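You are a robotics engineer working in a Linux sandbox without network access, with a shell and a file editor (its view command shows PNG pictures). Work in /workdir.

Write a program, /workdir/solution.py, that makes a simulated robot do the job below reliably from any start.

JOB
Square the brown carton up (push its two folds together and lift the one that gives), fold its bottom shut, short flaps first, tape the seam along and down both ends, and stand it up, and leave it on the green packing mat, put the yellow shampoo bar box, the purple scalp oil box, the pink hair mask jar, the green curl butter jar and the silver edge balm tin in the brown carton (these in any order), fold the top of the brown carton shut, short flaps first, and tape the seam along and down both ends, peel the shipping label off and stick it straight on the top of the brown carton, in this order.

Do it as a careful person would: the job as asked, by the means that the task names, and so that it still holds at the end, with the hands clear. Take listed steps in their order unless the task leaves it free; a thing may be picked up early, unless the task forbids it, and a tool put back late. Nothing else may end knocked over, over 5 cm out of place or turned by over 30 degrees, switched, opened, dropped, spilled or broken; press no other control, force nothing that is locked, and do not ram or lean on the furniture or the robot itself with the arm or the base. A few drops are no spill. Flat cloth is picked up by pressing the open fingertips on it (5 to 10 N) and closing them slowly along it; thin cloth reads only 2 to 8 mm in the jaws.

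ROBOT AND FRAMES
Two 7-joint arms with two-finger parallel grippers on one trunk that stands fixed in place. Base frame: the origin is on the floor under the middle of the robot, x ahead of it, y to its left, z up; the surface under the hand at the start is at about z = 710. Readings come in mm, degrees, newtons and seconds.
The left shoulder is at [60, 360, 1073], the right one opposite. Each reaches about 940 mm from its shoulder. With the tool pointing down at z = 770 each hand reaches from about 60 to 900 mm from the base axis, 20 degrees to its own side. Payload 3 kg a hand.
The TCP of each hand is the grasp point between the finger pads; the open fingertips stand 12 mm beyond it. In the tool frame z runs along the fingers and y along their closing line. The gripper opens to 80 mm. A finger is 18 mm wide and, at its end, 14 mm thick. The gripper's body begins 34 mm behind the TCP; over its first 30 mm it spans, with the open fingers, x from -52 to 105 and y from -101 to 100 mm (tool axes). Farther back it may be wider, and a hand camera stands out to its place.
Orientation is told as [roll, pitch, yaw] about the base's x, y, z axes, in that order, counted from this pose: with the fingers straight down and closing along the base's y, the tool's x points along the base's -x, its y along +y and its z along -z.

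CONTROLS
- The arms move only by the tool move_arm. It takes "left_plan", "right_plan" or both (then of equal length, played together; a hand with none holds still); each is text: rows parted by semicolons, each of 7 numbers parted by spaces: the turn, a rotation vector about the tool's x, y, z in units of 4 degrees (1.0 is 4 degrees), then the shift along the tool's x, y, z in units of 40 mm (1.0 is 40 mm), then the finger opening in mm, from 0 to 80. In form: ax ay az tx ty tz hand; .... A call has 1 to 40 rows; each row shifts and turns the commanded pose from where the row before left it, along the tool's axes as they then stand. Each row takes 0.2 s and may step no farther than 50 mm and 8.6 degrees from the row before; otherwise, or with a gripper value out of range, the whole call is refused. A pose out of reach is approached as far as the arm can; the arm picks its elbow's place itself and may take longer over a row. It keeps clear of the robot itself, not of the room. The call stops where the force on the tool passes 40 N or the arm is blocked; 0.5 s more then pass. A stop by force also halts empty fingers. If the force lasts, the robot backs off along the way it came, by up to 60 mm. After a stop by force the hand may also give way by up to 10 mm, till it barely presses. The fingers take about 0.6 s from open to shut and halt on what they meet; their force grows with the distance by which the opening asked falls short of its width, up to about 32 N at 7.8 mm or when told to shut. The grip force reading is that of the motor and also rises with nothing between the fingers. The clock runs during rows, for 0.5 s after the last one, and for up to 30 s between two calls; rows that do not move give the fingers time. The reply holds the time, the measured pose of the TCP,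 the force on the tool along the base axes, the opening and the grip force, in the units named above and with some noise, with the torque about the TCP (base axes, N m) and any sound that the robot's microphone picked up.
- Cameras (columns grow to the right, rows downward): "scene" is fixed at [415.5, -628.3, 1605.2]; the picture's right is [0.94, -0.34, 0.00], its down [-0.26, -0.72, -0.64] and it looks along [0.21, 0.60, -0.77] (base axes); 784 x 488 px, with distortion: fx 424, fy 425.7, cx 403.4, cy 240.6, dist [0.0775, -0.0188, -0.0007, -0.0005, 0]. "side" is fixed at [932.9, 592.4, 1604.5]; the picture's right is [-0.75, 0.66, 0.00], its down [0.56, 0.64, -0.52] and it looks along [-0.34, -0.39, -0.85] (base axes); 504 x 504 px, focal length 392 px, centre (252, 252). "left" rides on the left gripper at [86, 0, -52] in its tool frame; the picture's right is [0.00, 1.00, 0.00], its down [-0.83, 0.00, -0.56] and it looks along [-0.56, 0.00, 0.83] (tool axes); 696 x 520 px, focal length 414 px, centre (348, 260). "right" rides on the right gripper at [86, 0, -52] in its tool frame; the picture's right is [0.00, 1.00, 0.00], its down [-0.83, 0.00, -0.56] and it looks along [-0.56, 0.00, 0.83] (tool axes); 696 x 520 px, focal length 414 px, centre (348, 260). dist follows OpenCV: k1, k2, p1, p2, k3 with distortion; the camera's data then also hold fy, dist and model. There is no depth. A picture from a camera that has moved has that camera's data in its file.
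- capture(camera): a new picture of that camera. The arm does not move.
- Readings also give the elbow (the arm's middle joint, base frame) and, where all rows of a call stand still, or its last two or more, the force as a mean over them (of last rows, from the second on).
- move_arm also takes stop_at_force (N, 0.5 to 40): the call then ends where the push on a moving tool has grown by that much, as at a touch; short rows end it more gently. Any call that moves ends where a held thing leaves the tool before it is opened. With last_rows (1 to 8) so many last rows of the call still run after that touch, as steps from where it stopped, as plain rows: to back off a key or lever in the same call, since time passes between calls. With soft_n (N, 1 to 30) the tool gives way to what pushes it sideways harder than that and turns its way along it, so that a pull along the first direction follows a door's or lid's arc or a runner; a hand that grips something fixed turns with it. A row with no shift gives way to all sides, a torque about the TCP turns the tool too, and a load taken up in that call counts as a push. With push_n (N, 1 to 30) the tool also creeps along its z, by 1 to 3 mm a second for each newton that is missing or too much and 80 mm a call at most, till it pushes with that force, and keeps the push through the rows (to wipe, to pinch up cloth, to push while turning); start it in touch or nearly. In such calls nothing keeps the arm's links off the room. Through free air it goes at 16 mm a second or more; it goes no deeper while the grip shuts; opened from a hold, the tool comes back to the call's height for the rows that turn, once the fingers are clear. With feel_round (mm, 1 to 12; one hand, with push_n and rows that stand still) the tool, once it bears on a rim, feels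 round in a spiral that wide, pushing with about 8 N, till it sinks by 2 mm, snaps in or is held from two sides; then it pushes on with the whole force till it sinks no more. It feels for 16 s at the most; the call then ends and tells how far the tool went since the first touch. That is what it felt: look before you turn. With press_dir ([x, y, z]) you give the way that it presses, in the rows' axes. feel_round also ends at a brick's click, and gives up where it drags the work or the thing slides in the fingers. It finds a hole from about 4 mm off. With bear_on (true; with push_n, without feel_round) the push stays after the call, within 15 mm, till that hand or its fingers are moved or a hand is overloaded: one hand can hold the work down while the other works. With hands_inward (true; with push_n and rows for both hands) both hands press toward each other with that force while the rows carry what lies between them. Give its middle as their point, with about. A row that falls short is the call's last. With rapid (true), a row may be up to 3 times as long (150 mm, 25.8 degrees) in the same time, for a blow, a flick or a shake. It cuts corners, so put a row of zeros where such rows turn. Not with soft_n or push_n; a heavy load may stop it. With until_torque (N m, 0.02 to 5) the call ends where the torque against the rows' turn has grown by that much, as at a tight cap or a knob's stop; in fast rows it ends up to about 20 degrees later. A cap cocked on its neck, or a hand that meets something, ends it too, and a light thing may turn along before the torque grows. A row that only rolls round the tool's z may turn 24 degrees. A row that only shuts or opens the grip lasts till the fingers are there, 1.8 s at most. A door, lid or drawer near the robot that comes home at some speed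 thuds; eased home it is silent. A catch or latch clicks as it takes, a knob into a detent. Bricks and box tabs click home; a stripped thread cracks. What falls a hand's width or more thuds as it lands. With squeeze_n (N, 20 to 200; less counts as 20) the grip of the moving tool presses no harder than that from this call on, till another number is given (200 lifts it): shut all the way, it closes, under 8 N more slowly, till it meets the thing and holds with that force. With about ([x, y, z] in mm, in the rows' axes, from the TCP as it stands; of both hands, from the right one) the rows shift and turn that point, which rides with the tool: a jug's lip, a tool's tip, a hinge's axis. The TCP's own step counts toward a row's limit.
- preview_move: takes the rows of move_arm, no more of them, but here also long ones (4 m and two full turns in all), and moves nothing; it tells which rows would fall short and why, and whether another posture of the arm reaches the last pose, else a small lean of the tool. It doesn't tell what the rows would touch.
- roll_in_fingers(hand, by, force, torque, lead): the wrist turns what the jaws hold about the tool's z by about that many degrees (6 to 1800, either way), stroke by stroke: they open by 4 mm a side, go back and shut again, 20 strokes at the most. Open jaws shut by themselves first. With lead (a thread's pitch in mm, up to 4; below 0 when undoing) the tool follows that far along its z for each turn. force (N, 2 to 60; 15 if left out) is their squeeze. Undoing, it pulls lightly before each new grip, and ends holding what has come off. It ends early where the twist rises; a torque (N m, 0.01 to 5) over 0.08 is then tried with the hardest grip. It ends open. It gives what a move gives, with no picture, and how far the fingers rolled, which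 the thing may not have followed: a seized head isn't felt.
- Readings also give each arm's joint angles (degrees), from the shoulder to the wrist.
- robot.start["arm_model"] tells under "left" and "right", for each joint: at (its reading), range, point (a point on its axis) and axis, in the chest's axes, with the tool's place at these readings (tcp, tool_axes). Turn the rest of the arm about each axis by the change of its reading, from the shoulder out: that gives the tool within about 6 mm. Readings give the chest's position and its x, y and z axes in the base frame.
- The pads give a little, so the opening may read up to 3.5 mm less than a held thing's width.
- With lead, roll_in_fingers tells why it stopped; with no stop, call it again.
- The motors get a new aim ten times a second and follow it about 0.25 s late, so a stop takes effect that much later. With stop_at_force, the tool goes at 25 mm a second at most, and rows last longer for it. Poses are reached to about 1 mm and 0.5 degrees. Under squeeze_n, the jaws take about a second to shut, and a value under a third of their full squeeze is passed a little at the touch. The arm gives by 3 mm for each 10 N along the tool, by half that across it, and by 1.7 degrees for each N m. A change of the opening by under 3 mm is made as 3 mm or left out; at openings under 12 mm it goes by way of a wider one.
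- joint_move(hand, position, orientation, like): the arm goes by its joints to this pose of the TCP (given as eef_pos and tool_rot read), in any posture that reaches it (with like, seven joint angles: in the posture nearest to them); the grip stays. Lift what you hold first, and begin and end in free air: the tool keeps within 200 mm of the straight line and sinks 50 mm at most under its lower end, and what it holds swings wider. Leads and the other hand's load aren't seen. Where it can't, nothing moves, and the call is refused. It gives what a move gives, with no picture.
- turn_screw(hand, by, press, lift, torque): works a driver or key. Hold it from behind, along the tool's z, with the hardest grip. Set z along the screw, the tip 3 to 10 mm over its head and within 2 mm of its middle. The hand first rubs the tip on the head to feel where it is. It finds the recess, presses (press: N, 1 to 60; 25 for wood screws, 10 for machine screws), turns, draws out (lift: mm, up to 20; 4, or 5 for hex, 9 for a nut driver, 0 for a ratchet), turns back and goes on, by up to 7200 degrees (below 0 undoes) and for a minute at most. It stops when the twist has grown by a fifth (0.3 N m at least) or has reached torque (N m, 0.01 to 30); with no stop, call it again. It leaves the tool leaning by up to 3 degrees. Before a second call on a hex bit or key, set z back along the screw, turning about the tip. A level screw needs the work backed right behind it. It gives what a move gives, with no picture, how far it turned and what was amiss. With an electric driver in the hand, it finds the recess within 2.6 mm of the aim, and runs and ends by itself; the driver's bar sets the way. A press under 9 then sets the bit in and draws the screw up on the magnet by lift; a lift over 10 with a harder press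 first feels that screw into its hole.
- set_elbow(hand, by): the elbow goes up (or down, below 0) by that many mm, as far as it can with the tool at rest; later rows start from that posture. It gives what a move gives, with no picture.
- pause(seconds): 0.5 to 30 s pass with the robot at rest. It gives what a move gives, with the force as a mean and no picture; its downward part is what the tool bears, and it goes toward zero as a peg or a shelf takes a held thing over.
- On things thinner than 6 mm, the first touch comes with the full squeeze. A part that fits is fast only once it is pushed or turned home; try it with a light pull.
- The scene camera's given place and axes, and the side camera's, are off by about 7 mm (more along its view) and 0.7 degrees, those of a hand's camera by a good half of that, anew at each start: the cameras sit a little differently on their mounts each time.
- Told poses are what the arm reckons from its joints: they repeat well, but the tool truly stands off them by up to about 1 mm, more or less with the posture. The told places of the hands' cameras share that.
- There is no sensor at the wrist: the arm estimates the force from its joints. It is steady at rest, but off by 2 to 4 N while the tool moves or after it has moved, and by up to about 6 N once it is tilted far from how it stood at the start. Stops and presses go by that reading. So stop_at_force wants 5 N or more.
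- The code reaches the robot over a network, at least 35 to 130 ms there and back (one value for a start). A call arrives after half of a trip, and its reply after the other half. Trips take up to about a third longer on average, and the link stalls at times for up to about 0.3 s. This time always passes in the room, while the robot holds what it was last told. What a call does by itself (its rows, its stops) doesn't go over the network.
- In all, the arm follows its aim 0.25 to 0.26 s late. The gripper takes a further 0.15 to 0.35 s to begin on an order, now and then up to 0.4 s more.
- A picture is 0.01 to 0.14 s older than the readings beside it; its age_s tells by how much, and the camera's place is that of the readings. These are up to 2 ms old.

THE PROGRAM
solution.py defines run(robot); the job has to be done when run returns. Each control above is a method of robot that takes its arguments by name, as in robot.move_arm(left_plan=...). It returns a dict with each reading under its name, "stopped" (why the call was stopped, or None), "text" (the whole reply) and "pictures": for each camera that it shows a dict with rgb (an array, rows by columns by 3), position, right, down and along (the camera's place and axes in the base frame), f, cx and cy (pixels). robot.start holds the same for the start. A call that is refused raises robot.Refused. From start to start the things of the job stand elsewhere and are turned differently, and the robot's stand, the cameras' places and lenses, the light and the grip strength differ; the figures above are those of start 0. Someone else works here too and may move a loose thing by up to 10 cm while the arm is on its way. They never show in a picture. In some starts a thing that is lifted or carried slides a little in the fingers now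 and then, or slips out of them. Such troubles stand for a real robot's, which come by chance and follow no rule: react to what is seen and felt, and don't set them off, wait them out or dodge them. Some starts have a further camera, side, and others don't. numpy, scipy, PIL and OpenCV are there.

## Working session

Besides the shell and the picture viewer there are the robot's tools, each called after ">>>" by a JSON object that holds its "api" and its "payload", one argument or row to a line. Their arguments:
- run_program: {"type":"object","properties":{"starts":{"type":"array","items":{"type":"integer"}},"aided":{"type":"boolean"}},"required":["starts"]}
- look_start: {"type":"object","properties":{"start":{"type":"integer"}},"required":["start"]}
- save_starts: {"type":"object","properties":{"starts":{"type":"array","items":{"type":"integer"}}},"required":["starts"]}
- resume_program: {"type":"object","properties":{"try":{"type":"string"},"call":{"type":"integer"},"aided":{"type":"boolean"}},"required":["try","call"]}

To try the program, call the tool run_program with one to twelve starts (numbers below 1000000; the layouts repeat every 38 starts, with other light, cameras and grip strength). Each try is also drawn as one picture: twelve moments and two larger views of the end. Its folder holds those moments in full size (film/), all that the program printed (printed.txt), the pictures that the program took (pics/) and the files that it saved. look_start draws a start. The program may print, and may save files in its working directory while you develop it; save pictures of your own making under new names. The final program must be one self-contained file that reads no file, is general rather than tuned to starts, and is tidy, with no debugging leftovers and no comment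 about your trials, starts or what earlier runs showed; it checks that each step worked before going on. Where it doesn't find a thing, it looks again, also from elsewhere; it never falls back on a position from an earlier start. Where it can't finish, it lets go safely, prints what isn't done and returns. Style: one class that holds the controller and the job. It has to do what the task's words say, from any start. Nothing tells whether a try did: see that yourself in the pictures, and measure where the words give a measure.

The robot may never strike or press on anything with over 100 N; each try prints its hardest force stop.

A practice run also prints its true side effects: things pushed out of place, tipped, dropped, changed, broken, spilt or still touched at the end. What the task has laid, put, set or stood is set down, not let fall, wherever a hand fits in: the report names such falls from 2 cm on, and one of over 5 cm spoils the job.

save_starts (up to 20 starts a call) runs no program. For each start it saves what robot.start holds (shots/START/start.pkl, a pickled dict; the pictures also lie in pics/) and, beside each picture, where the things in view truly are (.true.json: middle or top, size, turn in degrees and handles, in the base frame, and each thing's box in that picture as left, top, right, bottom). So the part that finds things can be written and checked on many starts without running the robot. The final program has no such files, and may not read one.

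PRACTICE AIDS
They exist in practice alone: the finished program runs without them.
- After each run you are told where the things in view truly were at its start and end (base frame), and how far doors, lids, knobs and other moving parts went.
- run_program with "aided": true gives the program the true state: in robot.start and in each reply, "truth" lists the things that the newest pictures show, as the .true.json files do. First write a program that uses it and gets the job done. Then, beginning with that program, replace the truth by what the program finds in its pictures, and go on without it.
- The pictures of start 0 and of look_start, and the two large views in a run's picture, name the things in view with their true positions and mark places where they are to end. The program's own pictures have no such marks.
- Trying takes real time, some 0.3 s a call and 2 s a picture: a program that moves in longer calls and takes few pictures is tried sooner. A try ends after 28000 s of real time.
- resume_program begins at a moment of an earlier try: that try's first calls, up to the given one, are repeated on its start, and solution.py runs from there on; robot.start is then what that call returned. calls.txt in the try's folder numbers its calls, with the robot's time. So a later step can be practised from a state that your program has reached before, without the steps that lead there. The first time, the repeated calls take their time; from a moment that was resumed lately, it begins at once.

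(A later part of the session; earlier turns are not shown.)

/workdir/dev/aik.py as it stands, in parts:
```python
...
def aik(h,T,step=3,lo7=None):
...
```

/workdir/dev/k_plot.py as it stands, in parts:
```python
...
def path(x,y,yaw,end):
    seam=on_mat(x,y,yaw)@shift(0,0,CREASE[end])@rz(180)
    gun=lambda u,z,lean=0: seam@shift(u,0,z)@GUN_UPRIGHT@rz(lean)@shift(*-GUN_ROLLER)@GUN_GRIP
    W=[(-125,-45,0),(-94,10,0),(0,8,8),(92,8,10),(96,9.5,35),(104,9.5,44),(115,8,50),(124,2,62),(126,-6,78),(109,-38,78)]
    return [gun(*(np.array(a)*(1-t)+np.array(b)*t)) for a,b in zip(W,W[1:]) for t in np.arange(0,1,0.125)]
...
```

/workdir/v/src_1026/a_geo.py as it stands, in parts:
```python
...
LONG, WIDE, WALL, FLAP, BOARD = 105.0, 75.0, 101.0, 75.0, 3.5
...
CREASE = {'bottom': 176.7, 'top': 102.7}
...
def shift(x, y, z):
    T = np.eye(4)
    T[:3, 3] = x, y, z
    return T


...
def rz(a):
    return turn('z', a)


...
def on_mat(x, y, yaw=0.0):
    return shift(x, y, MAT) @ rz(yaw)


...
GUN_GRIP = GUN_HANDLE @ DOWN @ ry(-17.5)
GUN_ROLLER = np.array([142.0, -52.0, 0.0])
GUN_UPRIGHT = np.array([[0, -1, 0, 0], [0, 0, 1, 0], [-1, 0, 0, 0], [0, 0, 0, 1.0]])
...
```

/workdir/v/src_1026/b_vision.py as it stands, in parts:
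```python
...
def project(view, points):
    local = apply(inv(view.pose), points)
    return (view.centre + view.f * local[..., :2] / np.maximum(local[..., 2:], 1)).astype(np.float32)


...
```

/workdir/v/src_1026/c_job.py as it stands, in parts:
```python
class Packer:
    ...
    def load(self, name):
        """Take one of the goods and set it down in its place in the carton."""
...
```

View /tmp/m1.png

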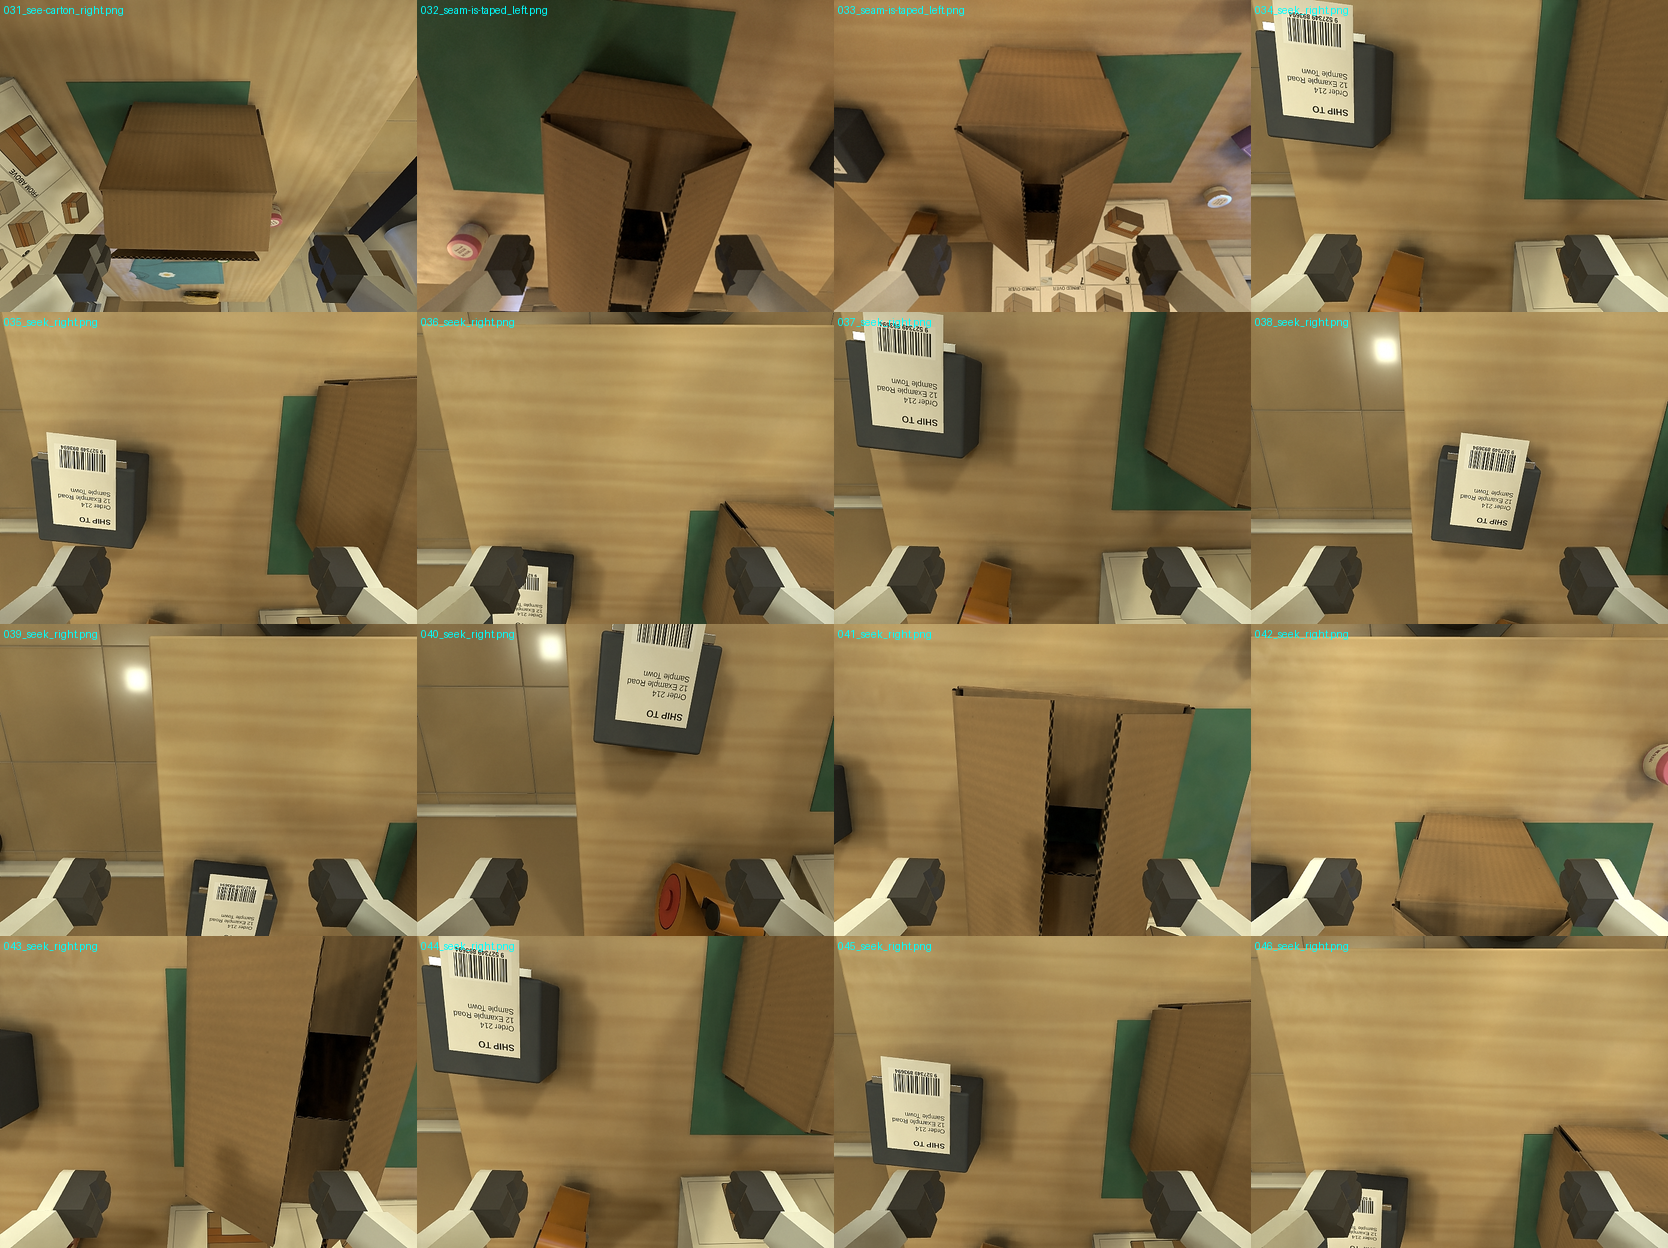

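```bash
cd /workdir && sed -n 18,47p runs/088_start155/log.txt | cut -c1-230; echo; sed -n 18,40p runs/088_start154/log.txt | cut -c1-230 | grep square
```

```text
  33 #23 align_flat:1012    [612,192,735] F[0,-3,11] M-0.22 o29.5 | [604,10,737] F[4,-3,8] M0.21 o29.5 C[608,179,714] y-90 t0 lw=2 rw=2 
  34 #24 align_flat:1013    [609,194,784] F[-1,0,0] M-0.37 o29.8 | [600,11,784] F[0,0,0] M-0.04 o30.0 C[607,180,714] y-90 t0 lw=2 rw=2 
  36 #25 step_back:829      [609,195,990] F[-1,0,0] M-0.12 o29.8 | [600,11,989] F[0,-1,0] M-0.02 o30.0 C[607,180,714] y-90 t0 lw=2 rw=2 
  38 #26 step_back:830      [574,338,1031] F[-2,0,0] M-0.23 o79.9 | [575,-132,1030] F[0,0,-1] M-0.02 o79.7 C[607,180,714] y-90 t0 lw=2 rw=2 
LOOK 11 flat [607,102] 0.2 skew 0 off [2,0] 0 C[607,180,714] y-90 t0 lw=2 rw=2
  41 #29 square_up:1036     [606,302,759] F[0,0,0] M-0.09 o40.1 | [609,-92,762] F[0,-1,0] M0.04 o39.6 C[607,180,714] y-90 t0 lw=2 rw=2 
  42 #30 square_up:1037     [606,301,725] F[-2,0,3] M-0.31 o39.8 | [609,-91,727] F[0,-2,2] M-0.02 o39.6 C[607,180,714] y-90 t0 lw=2 rw=2 
  44 #31 square_up:1038     [606,294,725] F[-2,11,3] M-0.1 o39.8 | [609,-84,726] F[1,-10,0] M0.01 o39.6 C[607,179,717] y-90 t1 lw=2 rw=2 
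  47 #32 square_up:1039     [607,292,725] F[-3,28,3] M-0.16 o39.8 | [611,-82,754] F[-1,-27,3] M-0.15 o39.6 C[608,177,716] y-89 t1 lw=13 rw=13 
  50 #33 square_up:1040     [606,293,724] F[1,4,0] M0.08 o39.8 | [608,-65,804] F[-2,-6,-1] M-0.21 o39.6 C[607,178,717] y-90 t0 lw=32 rw=32 
  58 #34 square_up:1044     [607,93,890] F[-2,1,1] M-0.23 o40.1 | [609,-82,869] F[-1,-2,0] M-0.24 o39.6 C[609,50,822] y-87 t68 lw=127 rw=127 
  62 #35 square_up:1046     [607,93,890] F[-2,1,1] M-0.22 o40.1 | [609,-83,869] F[-1,-2,1] M-0.22 o39.6 C[609,44,811] y-84 t67 lw=127 rw=127 
  68 #36 square_up:1047     [606,191,736] F[-2,0,2] M-0.07 o40.1 | [609,-66,874] F[-1,-2,1] M-0.19 o39.6 C[609,95,740] y-90 t15 lw=58 rw=58 
  69 #37 square_up:1049     [606,199,740] F[-2,0,1] M-0.3 o40.1 | [609,-82,882] F[-1,2,0] M-0.06 o39.6 C[609,96,737] y-90 t13 lw=58 rw=58 
  71 #38 square_up:1050     [606,219,820] F[-2,0,2] M-0.2 o40.1 | [609,-131,921] F[0,0,1] M0.03 o39.6 C[609,101,714] y-90 t0 lw=61 rw=61 
  72 #39 step_back:829      [606,219,990] F[-2,0,2] M-0.18 o40.1 | [608,-131,989] F[0,0,0] M-0.05 o39.6 C[609,101,714] y-90 t0 lw=61 rw=61 
  74 #40 step_back:830      [578,289,1030] F[-1,1,0] M-0.16 o79.9 | [578,-179,1030] F[1,0,0] M0.03 o79.7 C[609,101,714] y-90 t0 lw=61 rw=61 
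LOOK 13 lying [611,97] -2.0 skew -2 off [4,43] -2 C[609,101,714] y-90 t0 lw=61 rw=61
  80 #43 stand_bottom_up:1063 [453,99,946] F[1,1,1] M0.06 o49.9 | [481,-399,1029] F[0,-2,2] M0.05 o79.7 C[609,101,714] y-90 t0 lw=61 rw=61 
  82 #44 stand_bottom_up:1064 [503,97,867] F[0,0,1] M0.05 o49.9 | [481,-399,1030] F[1,-2,2] M0.01 o79.7 C[609,101,714] y-90 t0 lw=61 rw=61 
  84 #45 pinch_flap:1054    [503,97,866] F[0,0,1] M0.15 o3.1 | [482,-399,1030] F[1,-2,2] M0.03 o79.7 C[604,84,719] y-86 t2 bbf=2 lw=71 rw=71 
  89 #46 stand_bottom_up:1071 [678,56,959] F[0,2,4] M-0.12 o3.1 | [481,-399,1030] F[0,-3,0] M0.0 o79.7 C[535,48,848] y-90 t88 lw=70 rw=70 
  90 #47 set_down:778       [678,56,958] F[0,1,-1] M-0.11 o3.1 | [482,-399,1030] F[0,-2,0] M-0.02 o79.7 C[536,49,847] y-90 t88 lw=69 rw=69 stopped in row 2 (left hand): the force on the tool changed by as much as was asked; the co
  92 #48 stand_bottom_up:1073 [677,56,959] F[-1,0,-2] M-0.2 o40.1 | [482,-399,1030] F[0,-2,0] M-0.01 o79.7 C[538,55,838] y-89 t90 lw=69 rw=69 
  93 #49 stand_bottom_up:1074 [627,76,1019] F[-1,1,-2] M-0.2 o40.1 | [482,-399,1030] F[0,-1,0] M-0.01 o79.7 C[538,55,838] y-89 t90 lw=69 rw=69 
  96 #50 stand_bottom_up:1076 [449,489,1106] F[0,0,0] M-0.12 o40.1 | [482,-399,1030] F[-1,0,1] M-0.11 o79.7 C[538,55,838] y-89 t90 rw=69 
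  98 #51 step_back:830      [570,295,1033] F[-2,0,1] M-0.03 o79.9 | [572,-173,1030] F[-1,-2,1] M-0.24 o79.7 C[538,55,838] y-89 t90 lw=69 rw=69 
LOOK 15 ('bottom', 0, 0) [611,16] 97.5 skew -1 off [10,-44] 7 C[538,55,838] y-89 t90 lw=69 rw=69
 102 #54 pinch_longs:1102   [680,81,1020] F[-1,0,0] M-0.19 o49.9 | [542,-48,1019] F[0,0,-1] M-0.02 o49.7 C[538,55,838] y-89 t90 lw=69 rw=69 
 104 #55 pinch_longs:1103   [679,81,951] F[-1,0,-1] M-0.05 o49.9 | [543,-48,951] F[0,-1,1] M-0.07 o49.7 C[538,55,838] y-89 t90 lw=69 rw=69 

  42 #30 square_up:1036     [604,303,759] F[3,-1,-2] M0.35 o40.0 | [608,-91,761] F[0,1,0] M0.0 o40.0 C[606,179,714] y-90 t0 lw=2 rw=2 
  43 #31 square_up:1037     [605,302,725] F[3,-1,-2] M0.04 o40.0 | [608,-90,727] F[0,1,0] M0.02 o40.0 C[606,179,714] y-90 t0 lw=2 rw=2 
  45 #32 square_up:1038     [605,294,725] F[2,10,0] M0.24 o40.0 | [608,-83,726] F[1,-11,1] M0.1 o40.0 C[607,179,714] y-90 t0 lw=2 rw=2 
  48 #33 square_up:1039     [606,293,725] F[0,30,0] M0.42 o40.0 | [610,-81,753] F[-1,-27,3] M-0.2 o40.0 C[607,178,714] y-90 t0 lw=12 rw=12 
  51 #34 square_up:1040     [605,294,726] F[2,4,2] M0.43 o40.0 | [608,-63,804] F[0,-5,0] M0.16 o40.0 C[606,179,716] y-90 t1 lw=31 rw=31 
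  59 #35 square_up:1044     [606,94,891] F[3,5,0] M0.22 o40.0 | [608,-82,869] F[-1,-3,-1] M-0.01 o40.3 C[608,21,800] y-90 t56 lw=135 rw=135 
  63 #36 square_up:1046     [606,94,891] F[3,4,-1] M0.19 o40.0 | [608,-82,869] F[-1,-4,-2] M-0.04 o40.0 C[608,21,800] y-90 t56 lw=135 rw=135 
  69 #37 square_up:1047     [605,192,737] F[3,-1,-1] M-0.03 o40.0 | [607,-65,874] F[-1,-1,0] M-0.07 o40.0 C[607,59,714] y-90 t0 lw=88 rw=88 
  70 #38 square_up:1049     [605,199,740] F[3,-1,-1] M-0.08 o40.0 | [608,-80,881] F[0,1,1] M-0.05 o40.0 C[607,59,714] y-90 t0 lw=88 rw=88 
  72 #39 square_up:1050     [605,220,821] F[3,-2,-3] M0.14 o40.0 | [608,-129,922] F[1,1,-1] M0.1 o40.0 C[607,59,714] y-90 t0 lw=88 rw=88 
```

```bash
cd /workdir && n=$(grep -n "TROUBLE" runs/088_start152/log.txt | head -1 | cut -d: -f1); sed -n "$((n-8)),$((n+3))p" runs/088_start152/log.txt | cut -c1-250; grep -h "q \[" runs/088_start152/log.txt | tail -2; grep -n "row 20" runs/088_start153/calls.txt | head -3 | cut -c1-600; ls runs/088_start153 | grep -v "png\|pkl"; ls runs/088_start152/*seek_left.png | tail -3; python - <<'E'
import pickle
d=pickle.load(open('runs/088_start152/066_end_scene.pkl','rb'))
for t in d['truth']:
    if 'carton' not in t['name'] or 'leaflet' in t['name']: print(t)
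E
```

```text
 395 #209 seek:945           [588,448,984] F[0,2,-1] M-0.01 o80.1 | [626,-240,1029] F[0,0,0] M0.13 o79.8 C[573,-5,764] y89 t90 btf=-11 ftf=-11 lbf=90 ltf=-82 lw=87 
 398 #211 seek:935           [620,206,984] F[-1,1,-3] M-0.17 o80.1 | [626,-239,1029] F[-2,0,1] M0.07 o79.8 C[573,-5,764] y89 t90 btf=-11 ftf=-11 ltf=-82 lw=87 rtf=-81 rw=87 
 401 #213 seek:945           [750,237,984] F[-2,2,0] M-0.24 o80.1 | [627,-239,1029] F[-2,0,0] M-0.08 o79.8 C[573,-5,764] y89 t90 btf=-11 ftf=-11 ltf=-82 lw=87 rtf=-81 rw=87 
SEEK 49 silver tin 14 [920,212,738] 0 tilt 0 ((50, 50, 28),) err [0.0,1.0]
 403 #215 seek:935           [750,237,984] F[-2,2,0] M-0.24 o80.1 | [626,-239,1029] F[-2,0,0] M-0.07 o79.8 C[573,-5,764] y89 t90 btf=-11 ftf=-11 ltf=-82 lw=87 rtf=-81 rw=87 
SEEK 50 silver tin 1 [920,212,738] 0 tilt 0 ((50, 50, 28),) err [0.0,1.0]
 408 #217 pick:1459          [921,212,782] F[0,-1,-1] M0.03 o80.1 | [627,-239,1029] F[-1,0,-1] M-0.07 o79.8 C[573,-5,764] y89 t90 btf=-11 ltf=-82 rtf=-81 rw=87 
 411 #218 pick:1460          [921,212,742] F[0,-3,0] M-0.05 o80.1 | [627,-239,1029] F[-1,0,0] M-0.06 o79.8 C[573,-5,764] y89 t90 ltf=-82 lw=87 rtf=-84 rw=87 stopped in row 3 (left hand): the force on the tool changed by as much as was asked; the comm
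TROUBLE a hand did not get where it was sent (stopped in row 3 (left hand): the force on the tool changed by as much as was asked; the commanded pose now lies on the row's line, as far along as the tool got) [('load', 1484), ('pick', 1460)]
 412 #219 draw_clear:793     [921,212,742] F[0,-3,0] M-0.04 o80.1 | [627,-239,1029] F[-1,0,0] M-0.06 o79.8 C[573,-5,764] y89 t90 ltf=-82 lw=87 rtf=-84 rw=87 
 413 #220 draw_clear:802     [921,212,742] F[0,-3,0] M-0.03 o80.1 | [627,-239,1029] F[-1,0,0] M-0.07 o79.8 C[573,-5,764] y89 t90 ltf=-82 lw=87 rtf=-84 rw=87 
 414 #221 draw_clear:803     [904,218,765] F[2,-3,-3] M0.09 o80.1 | [627,-247,1058] F[0,1,-1] M0.13 o79.8 C[573,-5,764] y89 t90 btf=-11 ltf=-82 rbf=90 rtf=-81 rw=87 
calls.txt
film
log.txt
pics
printed.txt
solution.py
runs/088_start152/054_seek_left.png
runs/088_start152/058_seek_left.png
runs/088_start152/062_seek_left.png
{'name': 'green packing mat', 'top': [660.0, 55.0, 712.0], 'size': [400.0, 290.0], 'yaw': -90.0}
{'name': 'yellow shampoo bar box', 'centre': [687.0, 489.0, 725.0], 'size': [68.0, 50.0, 30.0], 'yaw': -23.0, 'tilt': 0, 'foot_top_z': [710.0, 740.0]}
{'name': 'purple scalp oil box', 'centre': [729.0, 384.0, 727.0], 'size': [90.0, 34.0, 34.0], 'yaw': -65.0, 'tilt': 0, 'foot_top_z': [710.0, 744.0]}
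{'name': 'pink hair mask jar', 'centre': [592.0, 341.0, 731.0], 'size': [52.0, 52.0, 42.0], 'yaw': 34.0, 'tilt': 0, 'foot_top_z': [710.0, 752.0]}
{'name': 'green curl butter jar', 'centre': [403.0, 332.0, 731.0], 'size': [52.0, 52.0, 42.0], 'yaw': 111.0, 'tilt': 0, 'foot_top_z': [710.0, 752.0]}
{'name': 'silver edge balm tin', 'centre': [920.0, 211.0, 724.0], 'size': [50.0, 50.0, 28.0], 'yaw': 70.0, 'tilt': 0, 'foot_top_z': [710.0, 738.0]}
{'name': 'shipping label', 'centre': [706.0, -417.0, 785.0], 'size': [76.0, 114.0, 0.0], 'yaw': -95.0, 'tilt': 0, 'foot_top_z': [784.0, 786.0]}
{'name': 'red tape gun', 'centre': [621.0, -249.0, 739.0], 'size': [307.0, 125.0, 58.0], 'yaw': 0.0, 'tilt': 0, 'foot_top_z': [710.0, 768.0], 'handles': [[528.0, -267.0, 739.0]]}
```

```bash
cd /workdir && cat dev/mock.py | head -120; for d in runs/084_* runs/088_*; do echo -n "${d##*/} $(grep '^MAT' $d/log.txt | cut -d' ' -f2) "; grep "^LOOK.*\(('top', 62, -10)\|('top', 90, 52)\)" $d/log.txt | tail -n +2 | head -3 | awk '{printf "%s %s %s | ", $5, $6, $7}'; echo; done
```

```text
"""kinematic mock: python dev/mock.py starts..."""
import sys; sys.path.insert(0,'/workdir/dev')
exec(open('/workdir/src/a_geo.py').read()); exec(open('/workdir/src/b_vision.py').read()); exec(open('/workdir/src/c_job.py').read())
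import tr, aik, chk, os
MARGIN=float(os.environ.get("M",3))
NAMES = {'silver tin': 'silver edge balm tin', 'yellow box': 'yellow shampoo bar box', 'pink jar': 'pink hair mask jar', 'purple box': 'purple scalp oil box', 'green jar': 'green curl butter jar'}
def stack():
    f=sys._getframe(2); n=[]
    while f: n.append((f.f_code.co_name,f.f_lineno)); f=f.f_back
    return [x for x in n if x[0] not in ('move','go','pair','roll','<lambda>','wait','note','lift','move_arm','<genexpr>','<listcomp>','opening','force','moment','step_back','unwind','travel','look_from','look_down','holds','until')]
class Rob:
    class Refused(Exception): pass
    def __init__(s,k):
        s.start=tr.start(k); s.T={}; s.rows=[]; s.t=0; s.op={h:80 for h in HANDS}
        for h in HANDS:
            r,p,y=s.start[h+'_tool_rot']; s.T[h]=shift(*s.start[h+'_eef_pos'])@rz(y)@ry(p)@rx(r)@DOWN
    def reply(s):
        d={'text':'','stopped':None,'time_s':s.t}
        for h in HANDS:
            d[h+'_eef_pos']=s.T[h][:3,3].tolist(); d[h+'_tool_rot']=Rotation.from_matrix((s.T[h]@DOWN)[:3,:3]).as_euler('xyz',degrees=True).tolist()
            d[h+'_force']=[0,0,0]; d[h+'_moment']=[0,0,0]; d[h+'_opening']=s.op[h]; d[h+'_joint angles']=[0]*7
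        return d
    def move_arm(s,left_plan=None,right_plan=None,**o):
        P={h:[np.array(r.split(),float) for r in p.split(';')] for h,p in zip(HANDS,(left_plan,right_plan)) if p}
        n={len(p) for p in P.values()}; assert len(n)==1; n=n.pop(); assert n<=40
        st=stack(); tag='%s:%d'%(st[0][0],st[0][1])+('<'+st[1][0] if st[0][0] in('see_carton','seek','put_down','swivel','pinch_longs','bear_down','set_down') else '')
        for i in range(n):
            for h,p in P.items():
                r=p[i]; assert norm(r[:3])*4<=8.6 and norm(r[3:6])*40<=50 and 0<=r[6]<=80,(tag,r)
                D=shift(*r[3:6]*40); D[:3,:3]=Rotation.from_rotvec(np.radians(r[:3]*4)).as_matrix(); s.T[h]=s.T[h]@D; s.op[h]=r[6]
            s.rows.append((tag,dict(s.T),dict(s.op),set(P)))
        s.t+=0.2*n+0.6
        return s.reply()
    def pause(s,seconds): s.t+=seconds; return s.reply()
class Mock(Packer):
    def __init__(s,rob,k):
        super().__init__(rob); s.tr=d=tr.things(k); G=globals(); mat=np.array(d['green packing mat']['top'][:2]); c=d.get('brown carton')
        C=on_mat(*(np.array(c['centre'][:2])+rz(c['yaw'])[:2,0]*75),c['yaw']+90) if c else on_mat(*mat,10); s.next=None; s.moved={}
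        t=d['shipping label']; L=shift(*t['centre'][:2],785)@rz(t['yaw']+90); t=d.get('red tape gun',{'centre':[mat[0]-40,mat[1]-295],'yaw':0}); Gn=shift(*t['centre'][:2],739)@rz(t['yaw'])
        def good(v,n,m,*a):
            t=d[NAMES[n]]; T=s.moved.get(n,shift(*t['centre'][:2],TABLE+GOODS[n][2])@rz(t['yaw'])); return float(norm(T[:2,3]-m)<300),T,GOODS[n]
        G.update(find_mat=lambda v:mat,find_flat=lambda v,m:(1.3,C),find_gun=lambda v,m:(1,Gn),find_label=lambda v,m:(1,L),find_good=good,flat_marks=lambda v,T:2,settle_flat=lambda v,m,T:T,
                 fit_carton=lambda v,m,sh,st:(0.01+0.01*(s.next is not None and sh!=s.next),st[0],0),flutes=lambda *a:1,tape_shows=lambda v,f,p,w=0:np.ones(len(p),bool),fit_label=lambda v,T:(np.ones(4),T))
    def picture(s,h): return None
    def tune_cameras(s,v): pass
    def align_flat(s): s.next=FLAT; super().align_flat()
    def square_up(s): super().square_up(); s.next=LYING
    def stand_bottom_up(s): super().stand_bottom_up(); s.next=TUBE
    def set_aside(s,n,*a): super().set_aside(n,*a); s.moved[n]=s.goods[n]
    def pick(s,n): s.cur=n; return super().pick(n)
    def draw_clear(s): raise
    def opening(s,h):
        n=[x[0] for x in stack()]
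        if s.jaws[h]>0: return s.jaws[h]
        if 'load' in n: return GOODS[s.cur][1]-1.5
        return 22 if 'tape_seam' in n else 3
    def force(s,h):
        n=stack()[0][0]
        if n=='bear_down': f=sys._getframe(1); return np.array([0,0,f.f_locals['push'] if 'free' in f.f_locals else 0.])
        return np.array([0,0,14. if n in('align_flat','tape_seam') else 0])
    def note(s,r):
        super().note(r); s.sounds+=['rip','snap']
def armballs(h,T,op,q):
    return np.vstack([chk.world(T,chk.hand_spheres(op)),chk.arm_spheres(h,aik.rd(h,q))])
def check(k,Mock=Mock):
    rob=Rob(k); m=Mock(rob,k); out=[]
    try:
        import io,contextlib
        with contextlib.redirect_stdout(io.StringIO()): m.run()
    except RuntimeError as e: out.append('ERR %s'%e)
    rows=rob.rows; Q={}
    for h in HANDS:
        idx=[i for i,r in enumerate(rows) if h in r[3]]; qs={}; bad={}; prev=None
        for i in idx:
            A,mg=aik.aik(h,rows[i][1][h],4)
            kk=(np.abs(A[:,0])<110)&(np.abs(A[:,2])<110); A,mg=A[kk],mg[kk]
            if len(A) and prev is not None:
                D=np.abs(A[:,None]-prev[None]); D[:,:,[0,2]]*=0.4; near=D.max(2).min(1)<30
                if near.any(): A,mg=A[near],mg[near]
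                else: bad.setdefault(rows[i][0]+' JUMP',0)
            if not len(A): bad[rows[i][0]]=-1; prev=None; continue
            if mg.max()<MARGIN: bad.setdefault(rows[i][0],round(mg.max()))
            prev=A[mg>min(mg.max()-1,2)]; qs[i]=A[(np.minimum(mg,15)-0.1*np.abs(A[:,2])-0.05*np.abs(A[:,4])).argmax()]
        out+=['%s %s=%d'%(h[0],t,v) for t,v in bad.items()]; Q[h]=qs
    cur={}; near={}
    for i,r in enumerate(rows):
        for h in HANDS:
            if i in Q[h]: cur[h]=armballs(h,r[1][h],r[2][h],Q[h][i])
        if len(cur)==2:
            c=chk.ss(cur['left'],cur['right'])
            if c<12: near[r[0]]=min(near.get(r[0],99),c)
    out+=['LR %s=%d'%x for x in near.items()]
    return out,rob.t,m.mat
if __name__=='__main__':
    import collections; agg=collections.OrderedDict()
    for k in map(int,sys.argv[1:]):
        out,t,mat=check(k)
        for o in out: a,_,b=o.partition('='); agg.setdefault(a,[]).append('%d(%s)'%(k,b))
    print('t',t)
    for a,v in agg.items(): print(a,' '.join(v) if len(v)<14 else '%d x: '%len(v)+' '.join(v[:8]))
084_start131 [608.1,5.2] -10) [612,-57] -0.2 | 52) [612,-58] -0.2 | 
084_start132 [659.6,53.4] -10) [641,-24] -1.0 | 
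084_start134 [712.4,104.4] 52) [660,22] -4.9 | 52) [661,22] -5.4 | 
084_start137 [659.0,160.0] -10) [641,70] -4.5 | 52) [627,81] -0.0 | 
084_start140 [661.9,104.4] -10) [638,19] -3.2 | 
084_start142 [666.6,58.5] -10) [639,-31] -4.5 | -10) [640,-22] -3.5 | 
084_start146 [603.2,4.8] -10) [611,-58] -0.5 | 52) [614,-56] -0.0 | 
084_start147 [612.9,55.0] -10) [612,-25] 0.7 | 
084_start148 [610.5,50.0] -10) [622,-32] -2.0 | -10) [606,-23] 1.5 | 
084_start149 [609.4,5.4] -10) [612,-55] 1.0 | 52) [615,-55] -0.5 | 
084_start150 [606.2,107.4] -10) [621,20] -5.0 | -10) [608,30] 1.5 | 
084_start151 [662.1,6.9] 52) [627,-52] 0.5 | 
088_start134 [712.5,104.5] 52) [651,31] 1.6 | 
088_start147 [612.8,55.0] 
088_start148 [610.3,49.9] -10) [609,-21] 1.5 | 
088_start152 [660.7,54.4] 
088_start153 [758.0,153.7] 52) [670,81] 6.9 | 52) [670,82] 3.9 | 52) [670,82] 4.4 | 
088_start154 [608.2,104.7] -10) [611,30] 2.5 | 
088_start155 [609.9,102.4] 
088_start156 [611.8,-47.9] -10) [623,-71] -3.8 | 52) [610,-64] -0.0 | 52) [610,-65] -0.0 | 
088_start157 [658.3,53.2] -10) [639,-33] -4.0 | -10) [638,-28] -2.5 | 
088_start158 [615.4,6.2] -10) [622,-64] -4.7 | -10) [610,-54] 3.3 | 52) [615,-52] 2.3 | 
088_start159 [710.9,105.5] 
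088_start160 [607.9,155.2] -10) [613,79] 0.5 | 
```

```bash
cd /workdir && cat dev/aik.py | head -60; cat > /tmp/r1.py <<'E'
import sys; sys.path.insert(0,'/workdir/dev')
exec(open('/workdir/src/a_geo.py').read())
import aik
def gunpose(carton,end,u,z,lean=0):
    seam=carton@shift(0,0,CREASE[end])@rz(180); slew=np.clip(0.05*seam[1,3],0,3)
    return seam@shift(u,0,z)@rz(slew*np.clip(u/LONG,-1,1))@GUN_UPRIGHT@rz(lean)@shift(*-GUN_ROLLER)@GUN_GRIP
def mg(T):
    A,m=aik.aik('right',T,4); k=(np.abs(A[:,0])<110)&(np.abs(A[:,2])<110)
    return (round(m[k].max()), round(A[k][m[k].argmax()][3])) if k.any() else None
for end in ('bottom','top'):
  for x,y,a in ((672,75,-4),(670,82,4),(670,82,7),(660,82,4),(650,82,4),(650,82,8),(640,82,4),(640,82,8),(660,30,2),(660,30,8)):
    C=on_mat(x,y,a); print(end,x,y,a,[mg(gunpose(C,end,*p)) for p in ((-135,-40),(-125,-45),(126,-6,78),(109,-38,78))])
E
python /tmp/r1.py
```

```text
import numpy as np
LO={'left':np.array([-164,-99,-164,6,-164,-33,-209.]),'right':np.array([-164,-99,-164,6,-164,-33,-119.])}
HI={'left':np.array([164,99,164,174,164,179,119.]),'right':np.array([164,99,164,174,164,179,209.])}
SH={'left':np.array([60,360,1073.2]),'right':np.array([60,-360,1073.2])}
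def dot(a,b): return (a*b).sum(-1)
def ang(a,b,n): return np.degrees(np.arctan2(dot(np.cross(a,b),n),dot(a,b)))
def aik(h,T,step=3,lo7=None):
    q7=np.arange(LO[h][6],HI[h][6],step); c,s=np.cos(np.radians(q7))[:,None],np.sin(np.radians(q7))[:,None]
    x,y,z=T[:3,0],T[:3,1],T[:3,2]
    e=-c*x-s*y; a6=-s*x+c*y
    W=T[:3,3]-207*z-88*e; d=SH[h]-W; L=np.linalg.norm(d,axis=1); d=d/L[:,None]
    A,B=326.6,392.8
    with np.errstate(invalid='ignore'):
        gam=np.arccos((B*B+L*L-A*A)/(2*B*L))+np.arctan2(82.5,384)
        q4=np.pi-np.arccos((A*A+B*B-L*L)/(2*A*B))+np.arctan2(82.5,384)+np.arctan2(82.5,316)
        p,r=-d@z,-dot(d,e); base=np.arctan2(r,p); off=np.arccos(np.cos(gam)/np.hypot(p,r))
    out=[]
    for sg in (1,-1):
        q6=(base+sg*off+np.pi/2)%(2*np.pi)-np.pi/2
        f=np.cos(q6)[:,None]*z+np.sin(q6)[:,None]*e
        a4=np.cross(f,d); a4/=np.linalg.norm(a4,axis=1)[:,None]
        q5=ang(a4,a6,-f)
        u=np.cos(q4)[:,None]*f-np.sin(q4)[:,None]*np.cross(a4,f)
        for s2 in (1,-1):
            q2=s2*np.arccos(u[:,2]); q1=-np.arctan2(s2*u[:,1],s2*u[:,0])
            a2=np.c_[np.sin(q1),np.cos(q1),0*q1]
            out.append(np.c_[np.degrees(q1),np.degrees(q2),ang(a2,a4,-u),np.degrees(q4),q5,np.degrees(q6),q7])
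    Q=np.vstack(out); Q=Q[~np.isnan(Q).any(1)]
    lo=LO[h].copy(); lo[3]=27
    m=np.minimum(Q-lo,HI[h]-Q).min(1)
    return Q[m>0],m[m>0]
def best(h,path,jump=30,ok=None):
    """max-min joint margin over continuous branches; returns margin, q list"""
    prev=None; hist=[]
    for T in path:
        Q,m=aik(h,T)
        k=(np.abs(Q[:,0])<100)&(np.abs(Q[:,2])<110) if len(Q) else np.zeros(0,bool)
        if ok is not None and len(Q): k&=ok(Q)
        Q,m=Q[k],m[k]
        if not len(Q): return -1-len(hist),None
        if prev is None: sc=m; arg=None
        else:
            D=np.abs(Q[:,None]-prev[0][None]); D[:,:,[0,2]]*=0.6; D=D.max(2)
            S=np.where(D<jump,np.minimum(prev[1][None],m[:,None])-D*1e-3+1e-3*(prev[1][None]+m[:,None]),-99)
            arg=S.argmax(1); sc=S.max(1)
            if sc.max()<-5: return -1-len(hist),None
        prev=(Q,sc); hist.append((Q,arg))
    i=prev[1].argmax(); val=prev[1][i]; qs=[]
    for Q,arg in hist[::-1]:
        qs.append(Q[i]); i=arg[i] if arg is not None else 0
    return val,np.array(qs[::-1])
def rd(h,q): return q*np.array([-1,1,-1,1,-1,1,-1]) if h=='right' else q
bottom 672 75 -4 [(19, 46), (26, 53), (17, 144), (22, 141)]
bottom 670 82 4 [None, None, (31, 143), (34, 140)]
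bottom 670 82 7 [None, None, (30, 144), (33, 141)]
bottom 660 82 4 [None, None, (30, 144), (32, 142)]
bottom 650 82 4 [None, (17, 44), (28, 145), (32, 142)]
bottom 650 82 8 [None, None, (28, 146), (30, 143)]
bottom 640 82 4 [(17, 44), (24, 51), (27, 147), (31, 143)]
bottom 640 82 8 [None, (11, 38), (27, 147), (29, 145)]
bottom 660 30 2 [(17, 44), (25, 52), (26, 148), (28, 146)]
bottom 660 30 8 [None, None, (24, 150), (26, 148)]
top 672 75 -4 [(15, 42), (22, 49), (24, 139), (29, 135)]
top 670 82 4 [None, None, (33, 141), (36, 138)]
top 670 82 7 [None, None, (32, 142), (35, 139)]
top 660 82 4 [None, None, (32, 142), (35, 139)]
top 650 82 4 [None, (14, 41), (31, 143), (34, 140)]
top 650 82 8 [None, None, (29, 145), (33, 141)]
top 640 82 4 [(14, 41), (21, 48), (30, 144), (33, 141)]
top 640 82 8 [None, (4, 31), (29, 145), (33, 141)]
top 660 30 2 [(14, 41), (22, 49), (27, 147), (31, 143)]
top 660 30 8 [None, None, (26, 148), (29, 144)]
```

```bash
cd /workdir && cat dev/y5.py | head -40; cat dev/y1.py | head -30; n=$(grep -n "TROUBLE" runs/088_start147/log.txt | head -1 | cut -d: -f1); sed -n "$((n-5)),$((n+2))p" runs/088_start147/log.txt | cut -c1-200; python - <<'E'
import pickle,glob
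for f in sorted(glob.glob('runs/088_start147/*.pkl'))[46:75]:
    d=pickle.load(open(f,'rb')); print(f[-28:], [ (t['centre'],t['tilt'],t['yaw']) for t in d['truth'] or [] if 'tin' in t['name']], [round(x) for x in d['pic']['position']])
E
```

```text
import sys; sys.path.insert(0,'/workdir/dev')
from y1 import *
NM={'silver edge balm tin':'silver tin','pink hair mask jar':'pink jar','green curl butter jar':'green jar'}
def cases(pats=('083_*','082_start14[02]')):
    for pat in pats:
      for f in sorted(glob.glob('/workdir/runs/%s/*_left.pkl'%pat)):
        if 'survey' in f or 'see-carton' in f or 'is-packed' in f: continue
        d=pickle.load(open(f,'rb'))
        yield f,d
if __name__=='__main__':
    out=[]; seen={}
    for f,d in cases(('083_*',)):
        v=None
        for t in d['truth']:
            if t['name'] not in NM or t['tilt']<45 or t['centre'][2]<700: continue
            v=v or load(f)[0]
            p=project(v,np.array([t['centre']]))[0].astype(int)
            if not(150<p[0]<546 and 60<p[1]<400): continue
            key=(f.split('/')[-2],t['name'],tuple(np.round(np.array(t['centre'][:2])/20)))
            if key in seen: continue
            seen[key]=1
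            im=cv2.copyMakeBorder(cv2.imread(f[:-4]+'.png'),60,60,60,60,0)[p[1]:p[1]+120,p[0]:p[0]+120]
            im=cv2.resize(im,None,fx=1.5,fy=1.5); cv2.putText(im,'%s %s t%d y%d'%(key[0][9:],f.split('/')[-1][:3],t['tilt'],t['yaw']),(2,12),0,0.42,(255,255,0)); out.append(im)
    out+=[np.zeros((180,180,3),np.uint8)]*(-len(out)%7)
    cv2.imwrite('/tmp/m.png',np.vstack([np.hstack(out[i:i+7]) for i in range(0,len(out),7)]))
import sys,glob,pickle; sys.path.insert(0,'/workdir')
from solution import *
def load(f):
    d=pickle.load(open(f,'rb')); p=dict(d['pic']); p['rgb']=cv2.imread(f[:-4]+'.png')[:,:,::-1]
    h=f[:-4].split('_')[-1]; v=read_picture(p,h); v.pose=v.told@d['mounts'][h]; return v,d
def true(d):
    T={t['name']:t for t in d['truth']}; c=T['brown carton']
    w=[t['now'] for n,t in T.items() if 'now' in t and n.endswith(('left wall','right wall'))]
    return c,T,w
if __name__=='__main__':
    v,d=load('/workdir/runs/078_start127/021_see-carton_right.pkl')
    for t in d['truth']:
        if 'carton' in t['name']: print({k:t[k] for k in t if k!='box'})
 427 #216 pick:1461          [509,448,737] F[2,-3,-1] M0.23 o48.3 | [574,-239,1030] F[-2,2,2] M-0.21 o79.9 C[526,-6,764] y88 t90 btf=-12 ftf=-12 ltf=-82 lw=87 rtf=-82 
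 430 #217 carry:1446         [618,249,807] F[2,-3,-1] M0.27 o48.3 | [574,-239,1030] F[-1,1,0] M-0.11 o79.9 C[526,-6,764] y88 t90 bbf=90 btf=-12 ltf=-82 rbf=90 rtf=-82 rw=87 
FOLLOW [0.0,0.0] 0.0
 432 #219 load:1500          [614,130,869] F[2,-3,1] M0.26 o0.0 | [574,-239,1030] F[-1,1,1] M-0.13 o79.9 C[526,-6,764] y88 t90 bbf=90 btf=-12 ftf=-12 rbf=90 rtf=-82 rw=87 stopped in row 6 (left hand):
      q [16,30,6,106,1,57,19] [0,-2,10,128,18,53,-91]
TROUBLE a hand did not get where it was sent (stopped in row 6 (left hand): the held thing left the tool; the commanded pose is now the measured one) [('load', 1500)]
 434 #220 draw_clear:793     [614,131,869] F[1,-3,1] M0.14 o0.0 | [574,-240,1030] F[-1,1,1] M-0.13 o79.9 C[526,-6,764] y88 t90 bbf=90 btf=-12 ftf=-12 rbf=90 rtf=-82 rw=87 
 435 #221 draw_clear:802     [614,131,869] F[1,-3,1] M0.12 o30.0 | [574,-240,1030] F[-1,1,1] M-0.14 o79.9 C[526,-6,764] y88 t90 bbf=90 btf=-12 ftf=-12 rbf=90 rtf=-82 rw=87 
8_start147/047_seek_left.pkl [([616.0, 140.0, 737.0], 87, 18.0)] [323, 398, 1060]
8_start147/048_seek_left.pkl [([616.0, 140.0, 737.0], 87, 18.0)] [310, 270, 1060]
8_start147/049_seek_left.pkl [([616.0, 140.0, 737.0], 87, 18.0)] [552, 385, 1059]
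8_start147/050_seek_left.pkl [([616.0, 140.0, 737.0], 87, 18.0)] [588, 474, 1060]
8_start147/051_seek_left.pkl [([616.0, 140.0, 737.0], 87, 18.0)] [548, 353, 1060]
8_start147/052_seek_left.pkl [([616.0, 140.0, 737.0], 87, 18.0)] [381, 384, 1060]
8_start147/053_seek_left.pkl [([616.0, 140.0, 737.0], 87, 18.0)] [463, 344, 1059]
8_start147/054_seek_left.pkl [([616.0, 140.0, 737.0], 87, 18.0)] [443, 414, 1060]
8_start147/055_seek_left.pkl [([616.0, 140.0, 737.0], 87, 18.0)] [403, 294, 1059]
8_start147/056_seek_left.pkl [([616.0, 140.0, 737.0], 87, 18.0)] [692, 384, 1060]
8_start147/057_seek_left.pkl [([616.0, 140.0, 737.0], 87, 18.0)] [587, 358, 1060]
8_start147/058_seek_left.pkl [([616.0, 140.0, 737.0], 87, 18.0)] [567, 428, 1060]
8_start147/059_seek_left.pkl [([616.0, 140.0, 737.0], 87, 18.0)] [527, 308, 1059]
8_start147/060_seek_left.pkl [([616.0, 140.0, 737.0], 87, 18.0)] [552, 205, 1059]
8_start147/061_seek_left.pkl [([616.0, 140.0, 737.0], 87, 18.0)] [587, 366, 1059]
8_start147/062_seek_left.pkl [([616.0, 140.0, 737.0], 87, 18.0)] [567, 436, 1059]
8_start147/063_seek_left.pkl [([616.0, 140.0, 737.0], 87, 18.0)] [527, 315, 1059]
8_start147/064_seek_left.pkl [([616.0, 140.0, 737.0], 87, 18.0)] [382, 205, 1060]
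8_start147/065_seek_left.pkl [([616.0, 140.0, 737.0], 87, 18.0)] [340, 315, 1059]
8_start147/066_seek_left.pkl [([616.0, 140.0, 737.0], 87, 18.0)] [320, 385, 1059]
8_start147/067_seek_left.pkl [([616.0, 140.0, 737.0], 87, 18.0)] [305, 256, 1060]
8_start147/068_seek_left.pkl [([616.0, 140.0, 737.0], 87, 18.0)] [676, 210, 1059]
8_start147/069_seek_left.pkl [([616.0, 140.0, 737.0], 87, 18.0)] [586, 364, 1059]
8_start147/070_seek_left.pkl [([616.0, 140.0, 737.0], 87, 18.0)] [567, 434, 1059]
8_start147/071_seek_left.pkl [([616.0, 140.0, 737.0], 87, 18.0)] [527, 314, 1059]
8_start147/072_seek_left.pkl [([616.0, 140.0, 737.0], 87, 18.0)] [552, 575, 1058]
8_start147/073_seek_left.pkl [([616.0, 140.0, 737.0], 87, 18.0)] [488, 365, 1059]
8_start147/074_seek_left.pkl [([616.0, 140.0, 737.0], 87, 18.0)] [467, 435, 1059]
8_start147/075_seek_left.pkl [([616.0, 140.0, 737.0], 87, 18.0)] [428, 315, 1058]
```

```bash
cd /workdir && python dev/y5.py && python - <<'E'
import sys; sys.path.insert(0,'/workdir/dev')
from y1 import *
out=[]
for n in ('041','042','043','044','045','046','047','049','050','051','053','054','056','057'):
    f=glob.glob('/workdir/runs/088_start147/%s_*.pkl'%n)[0]; v,d=load(f)
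    p=project(v,np.array([[616,140,737.]]))[0].astype(int)
    if not (0<p[0]<696 and 0<p[1]<520): continue
    im=cv2.copyMakeBorder(cv2.imread(f[:-4]+'.png'),60,60,60,60,0)[p[1]:p[1]+120,p[0]:p[0]+120]
    im=cv2.resize(im,None,fx=1.5,fy=1.5); cv2.putText(im,f.split('/')[-1][:12],(2,12),0,0.42,(255,255,0)); out.append(im)
out+=[np.zeros((180,180,3),np.uint8)]*(-len(out)%7)
a=np.vstack([np.hstack(out[i:i+7]) for i in range(0,len(out),7)])
cv2.imwrite('/tmp/m.png',np.vstack([cv2.imread('/tmp/m.png'),a]))
E
```

```text
(no output)
```

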